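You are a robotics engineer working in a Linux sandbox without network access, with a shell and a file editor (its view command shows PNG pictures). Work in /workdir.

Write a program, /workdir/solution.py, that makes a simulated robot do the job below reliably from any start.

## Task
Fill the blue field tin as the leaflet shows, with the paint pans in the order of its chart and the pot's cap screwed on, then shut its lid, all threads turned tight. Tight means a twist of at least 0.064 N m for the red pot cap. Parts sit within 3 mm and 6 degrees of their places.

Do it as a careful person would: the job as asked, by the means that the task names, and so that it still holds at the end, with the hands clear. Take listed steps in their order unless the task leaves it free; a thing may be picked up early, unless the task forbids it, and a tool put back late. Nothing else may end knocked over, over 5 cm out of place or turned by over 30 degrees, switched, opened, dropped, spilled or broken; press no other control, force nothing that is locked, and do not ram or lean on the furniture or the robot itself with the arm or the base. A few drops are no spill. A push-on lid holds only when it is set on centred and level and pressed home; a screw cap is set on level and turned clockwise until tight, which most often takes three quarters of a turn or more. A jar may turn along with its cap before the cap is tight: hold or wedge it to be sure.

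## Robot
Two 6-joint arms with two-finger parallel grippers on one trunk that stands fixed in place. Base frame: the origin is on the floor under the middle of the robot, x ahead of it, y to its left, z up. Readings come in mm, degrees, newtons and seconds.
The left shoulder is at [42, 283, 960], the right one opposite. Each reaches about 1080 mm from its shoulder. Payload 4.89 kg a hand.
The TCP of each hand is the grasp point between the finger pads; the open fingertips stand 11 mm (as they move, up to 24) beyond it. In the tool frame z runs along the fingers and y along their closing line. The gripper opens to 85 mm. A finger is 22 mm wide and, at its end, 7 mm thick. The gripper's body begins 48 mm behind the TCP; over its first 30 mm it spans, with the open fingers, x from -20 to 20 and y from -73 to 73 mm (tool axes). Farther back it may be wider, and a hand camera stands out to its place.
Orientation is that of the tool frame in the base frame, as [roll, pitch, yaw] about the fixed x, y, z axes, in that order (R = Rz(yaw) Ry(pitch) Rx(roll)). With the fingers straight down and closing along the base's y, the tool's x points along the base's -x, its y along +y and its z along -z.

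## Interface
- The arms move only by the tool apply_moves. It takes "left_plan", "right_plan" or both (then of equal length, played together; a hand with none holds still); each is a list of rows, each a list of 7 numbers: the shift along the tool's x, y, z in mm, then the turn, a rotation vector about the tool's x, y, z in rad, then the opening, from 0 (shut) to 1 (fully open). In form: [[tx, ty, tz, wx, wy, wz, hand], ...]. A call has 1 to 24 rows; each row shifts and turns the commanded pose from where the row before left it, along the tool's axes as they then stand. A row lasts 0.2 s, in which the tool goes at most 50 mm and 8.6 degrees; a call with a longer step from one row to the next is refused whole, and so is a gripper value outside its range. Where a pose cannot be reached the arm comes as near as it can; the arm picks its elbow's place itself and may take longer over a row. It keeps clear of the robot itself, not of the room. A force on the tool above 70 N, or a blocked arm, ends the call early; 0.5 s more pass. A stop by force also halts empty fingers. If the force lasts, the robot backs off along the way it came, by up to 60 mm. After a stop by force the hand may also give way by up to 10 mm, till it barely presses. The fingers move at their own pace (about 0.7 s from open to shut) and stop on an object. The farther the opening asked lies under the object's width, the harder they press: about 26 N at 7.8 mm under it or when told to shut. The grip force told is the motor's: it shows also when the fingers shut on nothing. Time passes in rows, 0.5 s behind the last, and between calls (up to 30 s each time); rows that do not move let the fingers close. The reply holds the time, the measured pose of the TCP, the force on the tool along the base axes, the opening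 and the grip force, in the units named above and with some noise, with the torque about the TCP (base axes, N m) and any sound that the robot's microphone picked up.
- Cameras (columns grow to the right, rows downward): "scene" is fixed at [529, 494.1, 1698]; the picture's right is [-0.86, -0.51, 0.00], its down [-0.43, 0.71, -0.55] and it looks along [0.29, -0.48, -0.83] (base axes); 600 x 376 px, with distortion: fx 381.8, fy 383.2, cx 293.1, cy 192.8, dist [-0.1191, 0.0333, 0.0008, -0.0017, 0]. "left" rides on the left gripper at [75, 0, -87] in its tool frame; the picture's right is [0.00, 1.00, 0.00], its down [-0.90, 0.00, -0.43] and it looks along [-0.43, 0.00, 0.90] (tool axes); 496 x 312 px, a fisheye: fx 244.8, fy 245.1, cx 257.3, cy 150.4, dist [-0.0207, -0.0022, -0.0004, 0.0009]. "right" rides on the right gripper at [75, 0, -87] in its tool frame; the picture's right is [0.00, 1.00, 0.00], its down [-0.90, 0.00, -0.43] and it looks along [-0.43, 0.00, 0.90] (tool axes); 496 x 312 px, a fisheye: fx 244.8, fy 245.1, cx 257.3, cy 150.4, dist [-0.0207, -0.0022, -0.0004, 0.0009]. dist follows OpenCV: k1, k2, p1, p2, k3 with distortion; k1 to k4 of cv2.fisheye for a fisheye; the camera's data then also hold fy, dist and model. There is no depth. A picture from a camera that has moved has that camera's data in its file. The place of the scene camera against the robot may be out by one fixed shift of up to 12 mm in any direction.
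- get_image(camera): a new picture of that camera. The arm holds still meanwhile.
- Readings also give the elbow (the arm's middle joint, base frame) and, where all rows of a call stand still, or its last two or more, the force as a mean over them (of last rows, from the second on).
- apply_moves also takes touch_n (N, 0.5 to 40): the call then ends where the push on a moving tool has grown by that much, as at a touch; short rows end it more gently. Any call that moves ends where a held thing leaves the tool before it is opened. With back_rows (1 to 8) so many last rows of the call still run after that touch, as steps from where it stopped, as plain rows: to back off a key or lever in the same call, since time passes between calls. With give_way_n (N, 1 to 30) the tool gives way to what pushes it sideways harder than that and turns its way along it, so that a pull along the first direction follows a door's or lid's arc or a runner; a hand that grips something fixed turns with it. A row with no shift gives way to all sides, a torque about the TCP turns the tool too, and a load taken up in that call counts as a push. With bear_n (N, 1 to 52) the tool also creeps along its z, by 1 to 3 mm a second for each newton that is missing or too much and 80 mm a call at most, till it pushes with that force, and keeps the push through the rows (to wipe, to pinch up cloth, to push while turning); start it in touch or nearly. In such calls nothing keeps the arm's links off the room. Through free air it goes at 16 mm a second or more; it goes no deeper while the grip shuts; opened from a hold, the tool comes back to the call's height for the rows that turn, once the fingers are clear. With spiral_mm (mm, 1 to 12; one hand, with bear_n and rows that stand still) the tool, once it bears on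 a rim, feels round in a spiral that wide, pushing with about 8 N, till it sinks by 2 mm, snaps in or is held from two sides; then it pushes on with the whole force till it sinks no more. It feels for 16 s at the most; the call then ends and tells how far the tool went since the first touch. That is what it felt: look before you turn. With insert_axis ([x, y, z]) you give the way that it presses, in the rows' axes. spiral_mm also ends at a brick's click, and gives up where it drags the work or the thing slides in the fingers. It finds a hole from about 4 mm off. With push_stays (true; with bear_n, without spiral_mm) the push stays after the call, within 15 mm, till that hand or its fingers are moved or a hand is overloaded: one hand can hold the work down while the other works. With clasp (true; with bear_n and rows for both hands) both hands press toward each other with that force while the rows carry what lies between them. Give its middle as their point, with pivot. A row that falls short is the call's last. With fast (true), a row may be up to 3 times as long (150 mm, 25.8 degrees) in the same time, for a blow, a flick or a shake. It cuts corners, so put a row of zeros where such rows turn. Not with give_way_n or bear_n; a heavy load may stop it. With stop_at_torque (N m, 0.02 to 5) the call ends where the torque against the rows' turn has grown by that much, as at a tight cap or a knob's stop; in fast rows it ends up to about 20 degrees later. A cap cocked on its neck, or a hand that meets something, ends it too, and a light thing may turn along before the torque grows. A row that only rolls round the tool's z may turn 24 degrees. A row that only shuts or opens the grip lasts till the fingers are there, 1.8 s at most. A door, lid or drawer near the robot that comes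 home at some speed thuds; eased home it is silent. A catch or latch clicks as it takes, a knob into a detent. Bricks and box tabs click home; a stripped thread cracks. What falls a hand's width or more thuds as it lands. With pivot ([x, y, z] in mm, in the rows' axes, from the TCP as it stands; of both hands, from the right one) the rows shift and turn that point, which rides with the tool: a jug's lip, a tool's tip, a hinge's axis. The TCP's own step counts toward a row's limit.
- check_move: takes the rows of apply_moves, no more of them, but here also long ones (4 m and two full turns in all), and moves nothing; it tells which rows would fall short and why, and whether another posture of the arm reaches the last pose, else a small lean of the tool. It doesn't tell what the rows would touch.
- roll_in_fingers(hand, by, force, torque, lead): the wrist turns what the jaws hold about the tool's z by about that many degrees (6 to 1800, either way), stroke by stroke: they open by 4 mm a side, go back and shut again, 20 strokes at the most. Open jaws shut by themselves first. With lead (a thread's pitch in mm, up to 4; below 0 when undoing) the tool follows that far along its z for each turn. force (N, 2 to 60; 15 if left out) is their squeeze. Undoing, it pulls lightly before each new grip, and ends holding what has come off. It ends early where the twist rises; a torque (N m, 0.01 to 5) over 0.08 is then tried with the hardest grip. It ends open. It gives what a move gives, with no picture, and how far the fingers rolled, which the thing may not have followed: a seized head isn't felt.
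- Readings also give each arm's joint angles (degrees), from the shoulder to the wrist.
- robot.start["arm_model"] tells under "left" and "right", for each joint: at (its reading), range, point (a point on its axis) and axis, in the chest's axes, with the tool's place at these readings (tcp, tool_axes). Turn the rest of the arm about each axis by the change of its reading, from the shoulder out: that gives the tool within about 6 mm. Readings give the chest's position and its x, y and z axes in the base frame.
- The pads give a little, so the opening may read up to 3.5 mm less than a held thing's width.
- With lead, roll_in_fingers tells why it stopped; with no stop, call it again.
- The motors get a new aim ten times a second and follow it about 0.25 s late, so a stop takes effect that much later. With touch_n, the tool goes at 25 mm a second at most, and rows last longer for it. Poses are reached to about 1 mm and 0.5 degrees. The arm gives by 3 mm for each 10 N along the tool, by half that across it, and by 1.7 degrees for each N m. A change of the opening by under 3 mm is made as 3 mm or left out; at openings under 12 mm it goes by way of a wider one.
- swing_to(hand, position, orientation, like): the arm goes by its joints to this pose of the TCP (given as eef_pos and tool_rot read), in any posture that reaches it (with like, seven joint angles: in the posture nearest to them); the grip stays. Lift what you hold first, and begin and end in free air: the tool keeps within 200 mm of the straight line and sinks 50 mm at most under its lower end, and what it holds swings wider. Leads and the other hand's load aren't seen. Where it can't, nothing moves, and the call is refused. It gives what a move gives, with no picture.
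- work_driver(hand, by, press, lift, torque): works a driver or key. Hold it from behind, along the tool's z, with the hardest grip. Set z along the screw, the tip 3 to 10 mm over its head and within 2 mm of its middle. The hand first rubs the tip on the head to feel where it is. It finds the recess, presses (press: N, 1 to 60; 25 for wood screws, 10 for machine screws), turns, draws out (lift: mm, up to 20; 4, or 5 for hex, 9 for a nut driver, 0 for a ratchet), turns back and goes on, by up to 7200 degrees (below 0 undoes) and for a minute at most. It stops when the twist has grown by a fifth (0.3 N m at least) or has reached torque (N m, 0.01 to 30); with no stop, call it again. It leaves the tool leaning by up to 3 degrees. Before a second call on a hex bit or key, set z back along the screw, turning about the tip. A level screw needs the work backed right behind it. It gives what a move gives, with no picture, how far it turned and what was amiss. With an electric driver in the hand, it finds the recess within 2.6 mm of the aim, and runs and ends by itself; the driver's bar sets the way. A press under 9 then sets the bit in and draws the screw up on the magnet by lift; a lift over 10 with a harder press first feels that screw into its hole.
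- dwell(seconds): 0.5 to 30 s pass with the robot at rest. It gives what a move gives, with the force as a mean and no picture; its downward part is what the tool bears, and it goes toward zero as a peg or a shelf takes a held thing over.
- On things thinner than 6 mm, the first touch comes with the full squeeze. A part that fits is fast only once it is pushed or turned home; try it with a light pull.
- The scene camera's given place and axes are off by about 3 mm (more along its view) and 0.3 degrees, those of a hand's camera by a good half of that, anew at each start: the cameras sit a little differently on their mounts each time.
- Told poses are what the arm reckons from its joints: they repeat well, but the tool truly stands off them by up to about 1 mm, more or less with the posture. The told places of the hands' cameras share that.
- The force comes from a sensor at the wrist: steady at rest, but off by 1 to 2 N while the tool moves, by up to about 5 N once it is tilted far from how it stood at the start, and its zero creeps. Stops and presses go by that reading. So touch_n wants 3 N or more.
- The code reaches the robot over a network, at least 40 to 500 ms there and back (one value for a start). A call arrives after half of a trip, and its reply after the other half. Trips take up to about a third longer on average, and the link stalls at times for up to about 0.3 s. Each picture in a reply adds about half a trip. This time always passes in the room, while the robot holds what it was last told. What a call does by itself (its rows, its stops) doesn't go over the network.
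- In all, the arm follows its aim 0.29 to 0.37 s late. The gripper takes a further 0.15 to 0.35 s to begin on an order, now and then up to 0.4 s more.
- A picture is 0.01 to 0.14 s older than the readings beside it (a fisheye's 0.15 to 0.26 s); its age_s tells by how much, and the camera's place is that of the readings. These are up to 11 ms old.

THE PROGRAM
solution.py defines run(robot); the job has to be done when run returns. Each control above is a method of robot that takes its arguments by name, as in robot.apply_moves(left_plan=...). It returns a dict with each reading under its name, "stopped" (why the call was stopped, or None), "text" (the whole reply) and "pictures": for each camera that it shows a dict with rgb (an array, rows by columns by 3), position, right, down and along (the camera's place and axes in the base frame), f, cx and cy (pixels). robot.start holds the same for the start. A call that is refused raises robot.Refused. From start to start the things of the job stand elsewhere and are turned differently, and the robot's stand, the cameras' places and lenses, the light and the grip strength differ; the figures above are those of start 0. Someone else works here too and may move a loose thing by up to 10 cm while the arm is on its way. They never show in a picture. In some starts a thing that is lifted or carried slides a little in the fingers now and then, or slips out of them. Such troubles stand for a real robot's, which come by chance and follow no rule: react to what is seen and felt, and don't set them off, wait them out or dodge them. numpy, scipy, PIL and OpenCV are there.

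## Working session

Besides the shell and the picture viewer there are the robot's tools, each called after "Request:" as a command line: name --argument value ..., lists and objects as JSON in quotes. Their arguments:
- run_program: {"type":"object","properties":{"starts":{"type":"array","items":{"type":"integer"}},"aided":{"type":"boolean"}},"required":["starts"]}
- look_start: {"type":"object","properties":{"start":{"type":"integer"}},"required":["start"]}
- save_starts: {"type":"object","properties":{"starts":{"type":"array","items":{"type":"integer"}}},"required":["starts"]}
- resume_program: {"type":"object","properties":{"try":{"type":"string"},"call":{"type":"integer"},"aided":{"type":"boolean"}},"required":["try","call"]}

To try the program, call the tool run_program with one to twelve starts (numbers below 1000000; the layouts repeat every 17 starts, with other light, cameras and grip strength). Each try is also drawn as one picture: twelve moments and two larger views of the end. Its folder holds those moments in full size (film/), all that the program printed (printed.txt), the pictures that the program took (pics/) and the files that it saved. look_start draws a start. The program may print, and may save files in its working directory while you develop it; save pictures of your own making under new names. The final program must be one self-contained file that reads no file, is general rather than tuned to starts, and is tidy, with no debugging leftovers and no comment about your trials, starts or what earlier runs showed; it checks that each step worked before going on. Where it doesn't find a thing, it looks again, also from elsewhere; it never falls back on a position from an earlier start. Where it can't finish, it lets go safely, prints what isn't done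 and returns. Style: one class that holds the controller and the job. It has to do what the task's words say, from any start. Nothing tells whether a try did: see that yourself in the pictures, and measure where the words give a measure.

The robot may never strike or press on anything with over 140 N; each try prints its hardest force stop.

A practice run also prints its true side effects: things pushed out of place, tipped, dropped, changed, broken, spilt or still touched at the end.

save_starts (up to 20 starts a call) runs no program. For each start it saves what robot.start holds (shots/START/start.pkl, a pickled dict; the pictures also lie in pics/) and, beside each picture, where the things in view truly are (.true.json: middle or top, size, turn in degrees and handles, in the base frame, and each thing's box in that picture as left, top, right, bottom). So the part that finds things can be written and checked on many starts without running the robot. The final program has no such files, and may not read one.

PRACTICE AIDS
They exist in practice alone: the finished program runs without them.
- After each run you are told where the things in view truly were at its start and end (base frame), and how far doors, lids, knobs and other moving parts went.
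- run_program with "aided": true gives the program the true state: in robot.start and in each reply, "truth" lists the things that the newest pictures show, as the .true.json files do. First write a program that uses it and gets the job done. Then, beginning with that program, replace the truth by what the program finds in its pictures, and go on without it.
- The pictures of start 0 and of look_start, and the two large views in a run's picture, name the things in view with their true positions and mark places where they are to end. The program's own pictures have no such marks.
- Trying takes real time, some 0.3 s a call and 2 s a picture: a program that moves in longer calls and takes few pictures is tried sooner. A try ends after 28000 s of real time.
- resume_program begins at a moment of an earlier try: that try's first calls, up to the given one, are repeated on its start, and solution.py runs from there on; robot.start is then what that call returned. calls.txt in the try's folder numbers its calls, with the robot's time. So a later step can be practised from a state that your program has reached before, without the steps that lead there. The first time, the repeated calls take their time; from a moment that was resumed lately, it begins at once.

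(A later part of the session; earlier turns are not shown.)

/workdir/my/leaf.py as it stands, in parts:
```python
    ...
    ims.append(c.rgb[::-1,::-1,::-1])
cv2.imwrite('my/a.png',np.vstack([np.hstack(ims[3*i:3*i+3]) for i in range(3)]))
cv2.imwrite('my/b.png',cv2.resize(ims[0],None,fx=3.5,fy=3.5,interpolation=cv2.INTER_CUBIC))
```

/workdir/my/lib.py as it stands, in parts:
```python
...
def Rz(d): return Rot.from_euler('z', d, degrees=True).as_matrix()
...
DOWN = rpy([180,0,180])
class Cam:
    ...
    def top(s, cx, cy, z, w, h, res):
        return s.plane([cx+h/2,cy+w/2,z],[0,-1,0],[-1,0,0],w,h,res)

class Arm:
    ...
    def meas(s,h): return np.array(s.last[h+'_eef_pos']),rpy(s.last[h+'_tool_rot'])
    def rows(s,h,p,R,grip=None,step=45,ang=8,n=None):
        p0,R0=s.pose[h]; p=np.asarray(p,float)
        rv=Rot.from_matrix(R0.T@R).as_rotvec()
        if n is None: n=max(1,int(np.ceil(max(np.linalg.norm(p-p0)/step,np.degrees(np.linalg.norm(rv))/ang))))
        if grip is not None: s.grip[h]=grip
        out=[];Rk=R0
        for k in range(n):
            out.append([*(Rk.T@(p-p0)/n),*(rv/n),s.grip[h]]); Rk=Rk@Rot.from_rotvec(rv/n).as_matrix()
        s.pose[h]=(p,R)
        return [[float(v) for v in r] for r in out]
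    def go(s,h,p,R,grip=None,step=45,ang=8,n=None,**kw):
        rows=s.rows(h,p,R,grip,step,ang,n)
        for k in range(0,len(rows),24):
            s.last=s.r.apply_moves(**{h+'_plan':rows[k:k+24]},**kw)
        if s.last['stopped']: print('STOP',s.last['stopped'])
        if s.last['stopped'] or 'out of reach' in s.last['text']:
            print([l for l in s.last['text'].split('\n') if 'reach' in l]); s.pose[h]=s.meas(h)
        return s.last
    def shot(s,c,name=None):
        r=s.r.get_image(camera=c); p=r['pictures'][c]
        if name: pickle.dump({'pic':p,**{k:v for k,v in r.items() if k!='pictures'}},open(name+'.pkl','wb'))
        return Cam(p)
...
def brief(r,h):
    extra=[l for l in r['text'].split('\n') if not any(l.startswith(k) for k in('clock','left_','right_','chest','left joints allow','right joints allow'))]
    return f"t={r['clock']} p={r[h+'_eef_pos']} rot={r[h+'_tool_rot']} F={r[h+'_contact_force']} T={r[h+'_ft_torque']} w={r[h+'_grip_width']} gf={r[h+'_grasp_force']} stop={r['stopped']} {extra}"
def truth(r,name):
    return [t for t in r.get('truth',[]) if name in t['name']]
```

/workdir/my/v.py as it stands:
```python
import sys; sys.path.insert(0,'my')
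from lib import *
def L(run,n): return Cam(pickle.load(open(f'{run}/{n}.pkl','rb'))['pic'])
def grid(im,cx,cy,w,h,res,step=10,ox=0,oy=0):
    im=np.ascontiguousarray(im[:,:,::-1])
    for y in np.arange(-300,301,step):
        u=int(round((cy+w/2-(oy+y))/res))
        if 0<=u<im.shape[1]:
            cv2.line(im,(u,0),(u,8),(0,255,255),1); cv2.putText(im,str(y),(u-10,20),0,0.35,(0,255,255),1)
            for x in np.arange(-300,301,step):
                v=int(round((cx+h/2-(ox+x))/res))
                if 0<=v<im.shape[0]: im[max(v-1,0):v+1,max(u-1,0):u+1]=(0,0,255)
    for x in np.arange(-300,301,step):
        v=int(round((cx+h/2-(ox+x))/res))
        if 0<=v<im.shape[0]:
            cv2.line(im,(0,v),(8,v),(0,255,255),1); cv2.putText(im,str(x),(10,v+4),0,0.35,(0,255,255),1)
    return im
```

```bash
cd /workdir; python3 - <<'E'
s=open('my/lib.py').read()
s=s.replace("p0,R0=s.pose[h]; p=np.asarray(p,float)","p0,R0=s.pose[h]; p=np.array(p,float)")
s=s.replace("""        if s.last['stopped']: print('STOP',s.last['stopped'])
""","")
s=s.replace("""print([l for l in s.last['text'].split('\\n') if 'reach' in l]); s.pose[h]=s.meas(h)""","s.pose[h]=s.meas(h)")
s=s.replace("stop={r['stopped']} {extra}","{[e[:150] for e in extra]}")
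s=s.replace("""    def shot(s,c""","""    def fine(s,h,p,R,n=3,tol=0.15,pr=False):
        for k in range(n):
            pm,Rm=s.meas(h); e=np.asarray(p,float)-pm; rv=Rot.from_matrix(R@Rm.T).as_rotvec()
            if pr: print('   err',e.round(2),np.degrees(rv).round(2))
            if np.abs(e).max()<tol and np.degrees(np.abs(rv)).max()<0.2: break
            p0,R0=s.pose[h]; s.go(h,p0+e,Rot.from_rotvec(rv).as_matrix()@R0)
    def shot(s,c""")
s+='''
def tip(w): return np.sqrt(57.15**2-((w-10)/2)**2)-32.7
'''
open('my/lib.py','w').write(s)
E
cat > my/explore2.py <<'E'
def run(robot):
    a=Arm(robot); h='left'
    a.go('right',[500,-450,1050],DOWN)
    T=np.array([637,-5,0.])
    for name,cell in (('orange',(27,45.9)),('purple',(27,-21.9)),('beige',(-27,23.3)),('black',(-27,-44.5))):
        t=truth(robot.start,name)[0]; c=np.array(t['centre'],float)
        yaw=(t['yaw']+90)%180-90
        R=Rz(yaw)@DOWN
        a.go(h,[c[0],c[1],850],R,grip=44/85)
        a.go(h,[c[0],c[1],810],R); a.shot(h,name+'_a')
        a.go(h,[c[0],c[1],787.5],R,step=10); a.fine(h,[c[0],c[1],787.5],R,4,pr=True); a.shot(h,name+'_b')
        a.go(h,*a.pose[h],grip=24/85,n=1); print('grip',brief(a.last,h))
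        a.go(h,[c[0],c[1],825],R,step=15); a.shot(h,name+'_c')
        R=Rz(90)@DOWN
        p=T+[cell[0],cell[1],825]
        a.go(h,p,R,step=25); print(brief(a.last,h)); a.shot(h,name+'_d')
        p[2]=800
        a.go(h,p,R,step=10); a.fine(h,p,R,4,pr=True); print(brief(a.last,h)); a.shot(h,name+'_e')
        q,Rq=a.pose[h]
        if name=='beige': q=q+[0,1.5,0]
        if name=='black': q=q+[1.5,0,0]
        for k in range(4):
            a.go(h,q+[0,0,-3*(k+1)],Rq,step=1.5,touch_n=4); print(brief(a.last,h))
            if a.last['stopped']: break
        a.shot(h,name+'_g'); print(truth(robot.get_image(camera=h),name))
        a.go(h,*a.pose[h],grip=34/85,n=1); print('open',brief(a.last,h))
        p[2]=850
        a.go(h,p,R,step=10); a.shot(h,name+'_f'); print(truth(robot.get_image(camera=h),name))
E
cat my/lib.py my/explore2.py > solution.py
```

```text
(no output)
```

Request:
run_program --starts '[14]' --aided true

```text
start 14: the program ran to its end; ended at 170 s after 115 calls; force stops 0; side effects: none; picture: runs/006_start14/film.png
truly, at the start (base frame, mm): blue field tin middle [638.0, -5.0, 769.0], turned -90.0 degrees; yellow paint pan middle [768.0, -287.0, 764.0], turned -83.0 degrees; orange paint pan middle [683.0, 262.0, 764.0], turned -136.0 degrees; red paint pan middle [568.0, -367.0, 764.0], turned 140.0 degrees; pink paint pan middle [740.0, 361.0, 764.0], turned -61.0 degrees; purple paint pan middle [579.0, 182.0, 764.0], turned 158.0 degrees; blue paint pan middle [692.0, -390.0, 760.0], turned -147.0 degrees; teal paint pan middle [641.0, 384.0, 756.0], turned 121.0 degrees; green paint pan middle [728.0, -163.0, 764.0], turned 130.0 degrees; beige paint pan middle [710.0, 212.0, 764.0], turned 138.0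 degrees; brown paint pan middle [641.0, -194.0, 764.0], turned -31.0 degrees; grey paint pan middle [687.0, -228.0, 764.0], turned -14.0 degrees; black paint pan middle [654.0, 200.0, 764.0], turned 106.0 degrees; small wiping sponge middle [599.0, 286.0, 766.0], turned 8.0 degrees; little mixing dish middle [675.0, 325.0, 765.0], turned -90.0 degrees; square water pot middle [620.0, -373.0, 770.0], turned 48.0 degrees
truly, at the end (base frame, mm): blue field tin middle [639.0, -6.0, 769.0], turned -90.0 degrees; yellow paint pan middle [768.0, -287.0, 764.0], turned -83.0 degrees; orange paint pan middle [665.0, 40.0, 768.0], turned -90.0 degrees; red paint pan middle [568.0, -367.0, 764.0], turned 140.0 degrees; pink paint pan middle [740.0, 361.0, 764.0], turned -61.0 degrees; purple paint pan middle [665.0, -28.0, 768.0], turned -90.0 degrees; blue paint pan middle [692.0, -390.0, 760.0], turned -148.0 degrees; teal paint pan middle [641.0, 384.0, 756.0], turned 121.0 degrees; green paint pan middle [728.0, -163.0, 764.0], turned 130.0 degrees; beige paint pan middle [611.0, 18.0, 768.0], turned -90.0 degrees; brown paint pan middle [641.0, -194.0, 764.0], turned -31.0 degrees; grey paint pan middle [687.0, -228.0, 764.0], turned -14.0 degrees; black paint pan middle [611.0, -50.0, 768.0], turned -90.0 degrees; small wiping sponge middle [599.0, 286.0, 766.0], turned 8.0 degrees; little mixing dish middle [675.0, 325.0, 765.0], turned -90.0 degrees; square water pot middle [620.0, -373.0, 770.0], turned 48.0 degrees
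 [ 0.4  0.  -0.1]
   err [ 0.1 -0.2 -0.1] [-0.3 -0.1 -0.1]
   err [-0.4  0.2  0.1] [-0.1  0.3  0.4]
t=115.0 p=[609.7, 18.8, 800.0] rot=[-180.0, -0.4, -89.9] F=[-0.1, 0.3, -0.1] T=[-0.04, -0.01, 0.01] w=30.0 gf=22.0 []
t=117.5 p=[609.5, 20.1, 797.0] rot=[-180.0, -0.4, -89.9] F=[-0.3, -0.4, 1.0] T=[0.04, -0.04, 0.0] w=30.0 gf=22.3 []
t=118.9 p=[609.6, 19.4, 795.2] rot=[-179.9, -0.4, -89.9] F=[-0.1, -1.0, 3.5] T=[0.01, -0.04, 0.01] w=30.0 gf=22.7 []
t=120.5 p=[610.0, 19.3, 794.6] rot=[-180.0, -0.4, -89.9] F=[-0.3, -0.4, 0.0] T=[-0.03, -0.03, -0.01] w=30.0 gf=23.4 ["stopped in row 2 (left hand): the force on the tool changed by as much as was asked; the commanded pose now lies on the row's line, as far along as th"]
[{'name': 'beige paint pan', 'centre': [610.0, 19.0, 770.0], 'size': [19.0, 30.0, 13.0], 'yaw': -90.0, 'tilt': 0, 'foot_top_z': [764.0, 777.0]}]
open t=124.0 p=[609.9, 20.7, 794.5] rot=[-180.0, -0.4, -89.9] F=[-0.2, -0.2, 0.3] T=[0.01, -0.02, 0.0] w=34.0 gf=0.1 []
[{'name': 'beige paint pan', 'centre': [610.0, 19.0, 768.0], 'size': [19.0, 30.0, 13.0], 'yaw': -90.0, 'tilt': 0, 'foot_top_z': [762.0, 775.0]}]
   err [ 0.6 -1.  -0.4] [-0.23 -0.28 -0.2 ]
   err [-0.3 -0.4 -0.4] [0.04 0.22 0.4 ]
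   err [0.3 0.3 0.3] [ 0.04  0.22 -0.2 ]
   err [0.3 0.3 0.3] [-0.26 -0.18 -0.2 ]
grip t=144.8 p=[655.1, 200.3, 788.2] rot=[-179.8, 0.4, 105.6] F=[-0.1, 0.4, 0.7] T=[-0.07, 0.0, 0.0] w=30.0 gf=22.7 []
t=152.6 p=[610.9, -48.2, 824.0] rot=[179.6, 0.2, -89.9] F=[-0.4, 0.1, -0.3] T=[-0.01, -0.05, 0.01] w=30.0 gf=22.7 []
   err [-0.3 -1.3 -2.8] [-0.3 -0.1 -0. ]
   err [ 0.1 -1.1 -2.4] [-0.2  0.2 -0.2]
   err [ 0.3 -0.8 -2. ] [-0.3  0.4 -0.3]
   err [ 0.2 -0.4 -1.6] [-0.2 -0.  -0.2]
t=160.2 p=[609.8, -49.5, 801.4] rot=[-179.9, 0.0, -90.2] F=[-10.2, 11.2, 24.5] T=[0.44, -0.29, 0.31] w=30.0 gf=22.2 []
t=162.8 p=[610.7, -50.4, 802.8] rot=[-179.6, 0.1, -90.2] F=[-1.3, -0.1, 5.3] T=[0.12, -0.08, 0.02] w=30.0 gf=22.6 ["stopped in row 3 (left hand): the force on the tool changed by as much as was asked; the commanded pose now lies on the row's line, as far along as th"]
[{'name': 'black paint pan', 'centre': [611.0, -51.0, 779.0], 'size': [19.0, 30.0, 13.0], 'yaw': -90.0, 'tilt': 0, 'foot_top_z': [772.0, 785.0]}]
open t=166.5 p=[610.7, -50.3, 803.1] rot=[-179.5, 0.1, -90.2] F=[-0.1, -0.3, 0.3] T=[0.05, -0.01, 0.01] w=34.0 gf=0.0 []
[{'name': 'black paint pan', 'centre': [611.0, -50.0, 768.0], 'size': [19.0, 30.0, 13.0], 'yaw': -90.0, 'tilt': 0, 'foot_top_z': [762.0, 775.0]}]
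```

```bash
cd /workdir; cat $(ls -d runs/*/ | tail -1)printed.txt | cut -c1-230 | head -60
```

```text
   err [ 0.3  0.1 -0.2] [ 0.07  0.07 -0.1 ]
   err [ 0.3  0.1 -0.4] [ 0.07  0.07 -0.1 ]
   err [-0.4 -0.9  0.7] [-0.22 -0.35  0.4 ]
   err [ 0.3  0.1 -0.4] [ 0.07  0.07 -0.1 ]
grip t=16.3 p=[683.4, 261.5, 787.9] rot=[-179.9, 0.0, -135.9] F=[0.0, 0.2, 0.0] T=[-0.03, -0.01, 0.01] w=30.0 gf=23.1 []
t=21.7 p=[663.9, 41.2, 825.2] rot=[-180.0, -0.2, -90.0] F=[0.3, 0.6, 0.1] T=[-0.09, 0.04, 0.0] w=30.0 gf=22.6 []
   err [ 0.5 -0.1 -0.7] [ 0.2 -0.   0.1]
   err [-0.3  0.4  0.4] [-0.1  0.2  0.1]
   err [ 0.7 -0.2  0.6] [-0.1 -0.4 -0.4]
   err [-0.9 -0.4 -0.4] [ 0.2 -0.   0.1]
t=29.2 p=[664.2, 40.5, 800.5] rot=[-179.7, 0.2, -90.1] F=[0.4, 0.5, 0.1] T=[-0.06, 0.05, 0.01] w=30.0 gf=22.7 []
t=31.5 p=[664.1, 40.4, 797.4] rot=[-179.7, 0.2, -90.1] F=[0.5, 0.0, 0.0] T=[0.01, 0.07, 0.01] w=30.0 gf=22.5 []
t=33.0 p=[663.5, 40.8, 794.2] rot=[-179.7, 0.2, -90.1] F=[0.8, 0.1, 0.0] T=[-0.04, 0.06, 0.02] w=30.0 gf=22.3 []
t=34.8 p=[663.6, 41.0, 791.8] rot=[-179.8, 0.2, -90.1] F=[0.0, 0.4, 0.8] T=[-0.08, -0.01, 0.01] w=30.0 gf=21.8 ["stopped in row 2 (left hand): the force on the tool changed by as much as was asked; the commanded pose now lies on t
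[{'name': 'orange paint pan', 'centre': [664.0, 41.0, 768.0], 'size': [19.0, 30.0, 13.0], 'yaw': -90.0, 'tilt': 0, 'foot_top_z': [762.0, 775.0]}]
open t=38.4 p=[663.7, 41.0, 791.8] rot=[-179.7, 0.2, -90.1] F=[-0.1, 0.7, 0.5] T=[-0.1, 0.0, 0.0] w=34.0 gf=0.0 []
[{'name': 'orange paint pan', 'centre': [664.0, 41.0, 768.0], 'size': [19.0, 30.0, 13.0], 'yaw': -90.0, 'tilt': 0, 'foot_top_z': [762.0, 775.0]}]
   err [-0.2  0.4  0.4] [ 0.15 -0.17 -0.1 ]
   err [-0.2  0.4  0.2] [-0.33  0.24 -0.1 ]
   err [-0.2  0.4 -1. ] [ 0.19 -0.07 -0.1 ]
   err [ 0.3 -0.9  0.2] [ 0.15 -0.17  0.4 ]
grip t=57.7 p=[578.9, 181.6, 787.3] rot=[179.7, 0.1, 158.1] F=[-0.6, -0.6, 0.6] T=[0.07, -0.08, 0.0] w=30.0 gf=22.7 []
t=63.9 p=[663.9, -27.8, 825.2] rot=[-179.9, -0.3, -89.9] F=[0.3, 0.1, 0.7] T=[-0.02, 0.06, 0.0] w=30.0 gf=22.9 []
   err [-0.3  0.8  0.2] [ 0.3  0.1 -0. ]
   err [-0.2 -0.7 -0.2] [-0.4 -0.1 -0. ]
   err [ 0.6  0.3 -0.4] [ 0.3  0.1 -0. ]
   err [-0.7  0.   0. ] [-0.4 -0.1  0.1]
t=71.5 p=[663.4, -27.3, 800.1] rot=[-179.9, -0.3, -90.0] F=[0.8, -0.7, -0.2] T=[0.09, 0.12, 0.01] w=30.0 gf=22.4 []
t=73.8 p=[663.4, -27.1, 796.7] rot=[-179.9, -0.3, -90.0] F=[0.2, -0.4, 0.5] T=[0.05, 0.03, 0.0] w=30.0 gf=22.3 []
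t=75.4 p=[663.7, -26.9, 794.2] rot=[180.0, -0.3, -90.1] F=[0.0, 0.8, 1.6] T=[-0.03, 0.02, 0.0] w=30.0 gf=22.7 []
t=77.2 p=[663.4, -26.5, 791.3] rot=[-179.9, -0.3, -90.0] F=[0.4, 0.3, 0.8] T=[-0.01, 0.02, 0.0] w=30.0 gf=22.6 ["stopped in row 2 (left hand): the force on the tool changed by as much as was asked; the commanded pose now lies on t
[{'name': 'purple paint pan', 'centre': [664.0, -27.0, 768.0], 'size': [19.0, 30.0, 13.0], 'yaw': -90.0, 'tilt': 1, 'foot_top_z': [762.0, 775.0]}]
open t=80.4 p=[663.4, -26.5, 791.3] rot=[-179.9, -0.3, -90.0] F=[0.3, -0.1, 0.2] T=[0.0, 0.05, 0.01] w=34.0 gf=0.0 []
[{'name': 'purple paint pan', 'centre': [664.0, -27.0, 768.0], 'size': [19.0, 30.0, 13.0], 'yaw': -90.0, 'tilt': 0, 'foot_top_z': [762.0, 775.0]}]
   err [ 0.4  0.6 -0.9] [-0.28 -0.16  0.  ]
   err [-0.2 -0.3  0.3] [-0.01  0.28 -0.  ]
   err [0.2 0.4 0.2] [ 0.16 -0.42 -0.  ]
   err [ 0.1 -0.3  0.5] [-0.01  0.28 -0.  ]
grip t=100.6 p=[709.7, 211.5, 788.9] rot=[-179.6, -0.2, 138.0] F=[-0.5, -0.9, 0.5] T=[0.12, -0.05, 0.01] w=30.0 gf=22.5 []
t=107.5 p=[610.3, 17.7, 825.7] rot=[179.9, 0.3, -89.8] F=[0.1, 0.3, 0.0] T=[-0.05, 0.02, 0.0] w=30.0 gf=22.7 []
   err [-0.9  0.5 -0.9] [-0.3 -0.1 -0.1]
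   err [1.  0.6 0.1] [ 0.4  0.  -0.1]
   err [ 0.1 -0.2 -0.1] [-0.3 -0.1 -0.1]
   err [-0.4  0.2  0.1] [-0.1  0.3  0.4]
t=115.0 p=[609.7, 18.8, 800.0] rot=[-180.0, -0.4, -89.9] F=[-0.1, 0.3, -0.1] T=[-0.04, -0.01, 0.01] w=30.0 gf=22.0 []
t=117.5 p=[609.5, 20.1, 797.0] rot=[-180.0, -0.4, -89.9] F=[-0.3, -0.4, 1.0] T=[0.04, -0.04, 0.0] w=30.0 gf=22.3 []
t=118.9 p=[609.6, 19.4, 795.2] rot=[-179.9, -0.4, -89.9] F=[-0.1, -1.0, 3.5] T=[0.01, -0.04, 0.01] w=30.0 gf=22.7 []
t=120.5 p=[610.0, 19.3, 794.6] rot=[-180.0, -0.4, -89.9] F=[-0.3, -0.4, 0.0] T=[-0.03, -0.03, -0.01] w=30.0 gf=23.4 ["stopped in row 2 (left hand): the force on the tool changed by as much as was asked; the commanded pose now lies
[{'name': 'beige paint pan', 'centre': [610.0, 19.0, 770.0], 'size': [19.0, 30.0, 13.0], 'yaw': -90.0, 'tilt': 0, 'foot_top_z': [764.0, 777.0]}]
open t=124.0 p=[609.9, 20.7, 794.5] rot=[-180.0, -0.4, -89.9] F=[-0.2, -0.2, 0.3] T=[0.01, -0.02, 0.0] w=34.0 gf=0.1 []
[{'name': 'beige paint pan', 'centre': [610.0, 19.0, 768.0], 'size': [19.0, 30.0, 13.0], 'yaw': -90.0, 'tilt': 0, 'foot_top_z': [762.0, 775.0]}]
   err [ 0.6 -1.  -0.4] [-0.23 -0.28 -0.2 ]
   err [-0.3 -0.4 -0.4] [0.04 0.22 0.4 ]
   err [0.3 0.3 0.3] [ 0.04  0.22 -0.2 ]
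   err [0.3 0.3 0.3] [-0.26 -0.18 -0.2 ]
grip t=144.8 p=[655.1, 200.3, 788.2] rot=[-179.8, 0.4, 105.6] F=[-0.1, 0.4, 0.7] T=[-0.07, 0.0, 0.0] w=30.0 gf=22.7 []
t=152.6 p=[610.9, -48.2, 824.0] rot=[179.6, 0.2, -89.9] F=[-0.4, 0.1, -0.3] T=[-0.01, -0.05, 0.01] w=30.0 gf=22.7 []
   err [-0.3 -1.3 -2.8] [-0.3 -0.1 -0. ]
   err [ 0.1 -1.1 -2.4] [-0.2  0.2 -0.2]
   err [ 0.3 -0.8 -2. ] [-0.3  0.4 -0.3]
```

```bash
cd /workdir; cat >> my/lib.py <<'E'

def stretch(h,p,R):
    sg=1 if h=='left' else -1
    z=R[:,2]; W=np.asarray(p,float)-242*z-np.array([60,420*sg,960.])
    r=np.hypot(W[0],W[1]); a=np.arctan2(W[1],W[0])+sg*np.arcsin(133.9/r)
    n=np.array([-np.sin(a),np.cos(a),0]); ax=np.cross(z,n); ax/=np.linalg.norm(ax)
    V=W-99.7*ax; V-=n*(V@n)
    return np.linalg.norm(V)
E
cat > my/explore3.py <<'E'
import json
def run(robot):
    a=Arm(robot)
    T={}
    def upd(r):
        for t in r.get('truth',[]): T.setdefault(t['name'],t)
    upd(robot.start)
    def shot(h,name):
        r=robot.get_image(camera=h); upd(r)
        pickle.dump({'pic':r['pictures'][h],'pose':a.meas(h),'w':a.last[h+'_grip_width'],'h':h},open(name+'.pkl','wb'))
    park={'left':[480,480,1020],'right':[480,-480,1020]}
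    a.go('right',park['right'],DOWN)
    a.go('left',[640,60,1080],DOWN); shot('left','find')
    tin=np.array(T['blue field tin']['centre'],float); tin[2]=0
    if T['blue field tin']['yaw']>0: tin=np.array([788,-5,0.])
    for h,sg in(('left',1),('right',-1)):
        a.go(h,tin+[50,sg*285,1010],DOWN,grip=1); shot(h,h+'_survey')
        y=sg*max(0,min(60,-sg*tin[1]))
        a.go(h,tin+[0,y,930],DOWN)
        a.go(h,tin+[10,y,860],DOWN); shot(h,h+'_tin0')
        a.go(h,tin+[-15,y,860],DOWN,grip=36/85)
        a.go(h,tin+[-15,y+30,860],Rz(80)@DOWN); shot(h,h+'_tin1')
        a.go(h,tin+[-15,y,860],DOWN)
        a.go(h,tin+[-15,y-30,860],Rz(-80)@DOWN); shot(h,h+'_tin2')
        a.go(h,tin+[-15,y,860],DOWN,grip=60/85)
        a.go(h,tin+[-15,sg*220,860],DOWN)
        for n,t in list(T.items()):
            c=np.array(t['centre'],float)
            if 'tin' in n or (c[1]-tin[1])*sg<0: continue
            nm=n.replace(' paint pan','').split()[-1]
            yaw=(t['yaw']+45)%90-45
            for k,yw in enumerate([yaw]+([yaw-np.sign(yaw)*60] if t['tilt'] or 'pan' not in n else [])):
                R=Rz(yw)@DOWN; p=c+[0,0,65]
                if abs(c[1]-tin[1])<215 and c[0]-tin[0]>20: p[1]=tin[1]+sg*215; R=DOWN
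                while stretch(h,p,R)>808: p[0]-=5
                a.go(h,p,R); shot(h,f'obj_{nm}_{k}')
        a.go(h,tin+[0,sg*280,900],DOWN)
        a.go(h,park[h],DOWN)
    json.dump({'tin':list(tin),'T':T},open('truth.json','w'))
E
cat my/lib.py my/explore3.py > solution.py
```

```text
(no output)
```

Request:
run_program --starts '[0,7,16]' --aided true

```text
start 0: the program ran to its end; ended at 117 s after 73 calls; force stops 0; side effects: none; picture: runs/007_start0/film.png
truly, at the start (base frame, mm): blue field tin middle [788.0, -55.0, 769.0], turned -90.0 degrees; yellow paint pan middle [912.0, -415.0, 764.0], turned 11.0 degrees; orange paint pan middle [821.0, 325.0, 760.0], turned -84.0 degrees; red paint pan middle [800.0, -326.0, 764.0], turned -73.0 degrees; pink paint pan middle [795.0, 171.0, 764.0], turned 178.0 degrees; purple paint pan middle [735.0, 148.0, 764.0], turned 93.0 degrees; blue paint pan middle [719.0, -343.0, 764.0], turned -8.0 degrees; teal paint pan middle [810.0, 114.0, 764.0], turned -93.0 degrees; green paint pan middle [897.0, -325.0, 764.0], turned 116.0 degrees; beige paint pan middle [863.0, 151.0, 764.0], turned 159.0 degrees; brown paint pan middle [771.0, -439.0, 759.0], turned -98.0 degrees; grey paint pan middle [801.0, -382.0, 764.0], turned 113.0 degrees; black paint pan middle [775.0, 242.0, 764.0], turned -173.0 degrees; small wiping sponge middle [732.0, 328.0, 763.0], turned 30.0 degrees; little mixing dish middle [905.0, 334.0, 757.0], turned 95.0 degrees; square water pot middle [907.0, -246.0, 770.0], turned -78.0 degrees
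truly, at the end (base frame, mm): blue field tin middle [788.0, -55.0, 769.0], turned -90.0 degrees; yellow paint pan middle [912.0, -415.0, 764.0], turned 11.0 degrees; orange paint pan middle [821.0, 325.0, 760.0], turned -84.0 degrees; red paint pan middle [800.0, -326.0, 764.0], turned -73.0 degrees; pink paint pan middle [795.0, 171.0, 764.0], turned 178.0 degrees; purple paint pan middle [735.0, 148.0, 764.0], turned 93.0 degrees; blue paint pan middle [719.0, -343.0, 764.0], turned -8.0 degrees; teal paint pan middle [810.0, 114.0, 764.0], turned -93.0 degrees; green paint pan middle [897.0, -325.0, 764.0], turned 116.0 degrees; beige paint pan middle [863.0, 151.0, 764.0], turned 159.0 degrees; brown paint pan middle [770.0, -527.0, 759.0], turned -100.0 degrees; grey paint pan middle [801.0, -382.0, 764.0], turned 113.0 degrees; black paint pan middle [775.0, 242.0, 764.0], turned -173.0 degrees; small wiping sponge middle [732.0, 328.0, 763.0], turned 30.0 degrees; little mixing dish middle [905.0, 334.0, 757.0], turned 95.0 degrees; square water pot middle [907.0, -246.0, 770.0], turned -78.0 degrees

start 7: the program ran to its end; ended at 92 s after 71 calls; force stops 0; side effects: none; picture: runs/007_start7/film.png
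truly, at the start (base frame, mm): blue field tin middle [788.0, -105.0, 769.0], turned -90.0 degrees; yellow paint pan middle [877.0, -425.0, 764.0], turned -45.0 degrees; orange paint pan middle [794.0, 199.0, 764.0], turned 167.0 degrees; red paint pan middle [933.0, -392.0, 764.0], turned -42.0 degrees; pink paint pan middle [787.0, 151.0, 764.0], turned -134.0 degrees; purple paint pan middle [733.0, 178.0, 764.0], turned 22.0 degrees; blue paint pan middle [762.0, -264.0, 764.0], turned 117.0 degrees; teal paint pan middle [721.0, 126.0, 764.0], turned -77.0 degrees; green paint pan middle [779.0, -316.0, 764.0], turned 155.0 degrees; beige paint pan middle [838.0, 203.0, 764.0], turned 56.0 degrees; brown paint pan middle [913.0, -259.0, 764.0], turned -33.0 degrees; grey paint pan middle [863.0, -489.0, 760.0], turned 7.0 degrees; black paint pan middle [813.0, 71.0, 764.0], turned 89.0 degrees; small wiping sponge middle [730.0, 250.0, 766.0], turned -11.0 degrees; little mixing dish middle [898.0, 292.0, 757.0], turned -180.0 degrees; square water pot middle [921.0, -323.0, 770.0], turned -86.0 degrees
truly, at the end (base frame, mm): blue field tin middle [788.0, -105.0, 769.0], turned -90.0 degrees; yellow paint pan middle [877.0, -425.0, 764.0], turned -45.0 degrees; orange paint pan middle [794.0, 199.0, 764.0], turned 167.0 degrees; red paint pan middle [933.0, -392.0, 764.0], turned -42.0 degrees; pink paint pan middle [787.0, 151.0, 764.0], turned -134.0 degrees; purple paint pan middle [733.0, 178.0, 764.0], turned 22.0 degrees; blue paint pan middle [762.0, -264.0, 764.0], turned 117.0 degrees; teal paint pan middle [721.0, 126.0, 764.0], turned -77.0 degrees; green paint pan middle [779.0, -316.0, 764.0], turned 155.0 degrees; beige paint pan middle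 [838.0, 203.0, 764.0], turned 56.0 degrees; brown paint pan middle [913.0, -259.0, 764.0], turned -33.0 degrees; grey paint pan middle [863.0, -489.0, 760.0], turned 7.0 degrees; black paint pan middle [813.0, 71.0, 764.0], turned 89.0 degrees; small wiping sponge middle [730.0, 250.0, 766.0], turned -11.0 degrees; little mixing dish middle [898.0, 292.0, 757.0], turned -180.0 degrees; square water pot middle [861.0, -309.0, 770.0], turned -85.0 degrees

start 16: the program ran to its end; ended at 102 s after 79 calls; force stops 0; side effects: none; picture: runs/007_start16/film.png
truly, at the start (base frame, mm): blue field tin middle [688.0, -105.0, 769.0], turned -90.0 degrees; yellow paint pan middle [779.0, -411.0, 764.0], turned -10.0 degrees; orange paint pan middle [715.0, 59.0, 764.0], turned -12.0 degrees; red paint pan middle [625.0, -483.0, 760.0], turned 93.0 degrees; pink paint pan middle [725.0, 112.0, 764.0], turned -90.0 degrees; purple paint pan middle [629.0, 55.0, 764.0], turned 83.0 degrees; blue paint pan middle [801.0, -489.0, 761.0], turned -149.0 degrees; teal paint pan middle [807.0, 274.0, 760.0], turned 87.0 degrees; green paint pan middle [672.0, -416.0, 764.0], turned 132.0 degrees; beige paint pan middle [669.0, 233.0, 764.0], turned 79.0 degrees; brown paint pan middle [673.0, -318.0, 764.0], turned -59.0 degrees; grey paint pan middle [838.0, -369.0, 764.0], turned -173.0 degrees; black paint pan middle [641.0, 109.0, 764.0], turned -13.0 degrees; small wiping sponge middle [646.0, 282.0, 762.0], turned -50.0 degrees; little mixing dish middle [746.0, 259.0, 765.0], turned 162.0 degrees; square water pot middle [793.0, -268.0, 770.0], turned 67.0 degrees
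truly, at the end (base frame, mm): blue field tin middle [688.0, -105.0, 769.0], turned -90.0 degrees; yellow paint pan middle [779.0, -411.0, 764.0], turned -10.0 degrees; orange paint pan middle [715.0, 59.0, 764.0], turned -12.0 degrees; red paint pan middle [625.0, -483.0, 760.0], turned 93.0 degrees; pink paint pan middle [725.0, 112.0, 764.0], turned -90.0 degrees; purple paint pan middle [629.0, 55.0, 764.0], turned 83.0 degrees; blue paint pan middle [801.0, -489.0, 761.0], turned -149.0 degrees; teal paint pan middle [807.0, 274.0, 760.0], turned 87.0 degrees; green paint pan middle [672.0, -416.0, 764.0], turned 132.0 degrees; beige paint pan middle [669.0, 233.0, 764.0], turned 79.0 degrees; brown paint pan middle [673.0, -318.0, 764.0], turned -59.0 degrees; grey paint pan middle [838.0, -369.0, 764.0], turned -173.0 degrees; black paint pan middle [641.0, 109.0, 764.0], turned -13.0 degrees; small wiping sponge middle [646.0, 282.0, 762.0], turned -50.0 degrees; little mixing dish middle [746.0, 259.0, 765.0], turned 162.0 degrees; square water pot middle [793.0, -268.0, 770.0], turned 67.0 degrees
```

```bash
cd /workdir; ls runs
```

```text
002_start2
003_start0
004_start14
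005_start14
006_start14
007_start0
007_start16
007_start7
```

```bash
cd /workdir; python3 - <<'E'
import sys; sys.path.insert(0,'my')
from v import *
import json
rows=[]
for s in (0,7,16):
    run=f'runs/007_start{s}'; tin=json.load(open(run+'/truth.json'))['tin']
    rows.append(np.hstack([L(run,h+'_survey').top(tin[0]+45,tin[1]+sg*300,768,440,330,0.5) for h,sg in (('left',1),('right',-1))]))
cv2.imwrite('my/a.png',np.vstack(rows)[:,:,::-1])
import glob
ims=[]
for f in sorted(glob.glob('runs/007_start0/obj*pkl')+glob.glob('runs/007_start16/obj*_1.pkl')):
    c=Cam(pickle.load(open(f,'rb'))['pic']); im=cv2.resize(c.rgb[::-1,::-1,::-1][110:230,170:310],None,fx=2,fy=2,interpolation=cv2.INTER_CUBIC); cv2.putText(im,f[14:],(2,12),0,0.4,(0,255,255)); ims.append(im)
while len(ims)%7: ims.append(ims[0]*0)
cv2.imwrite('my/b.png',np.vstack([np.hstack(ims[i:i+7]) for i in range(0,len(ims),7)]))
E
```

```text
(no output)
```

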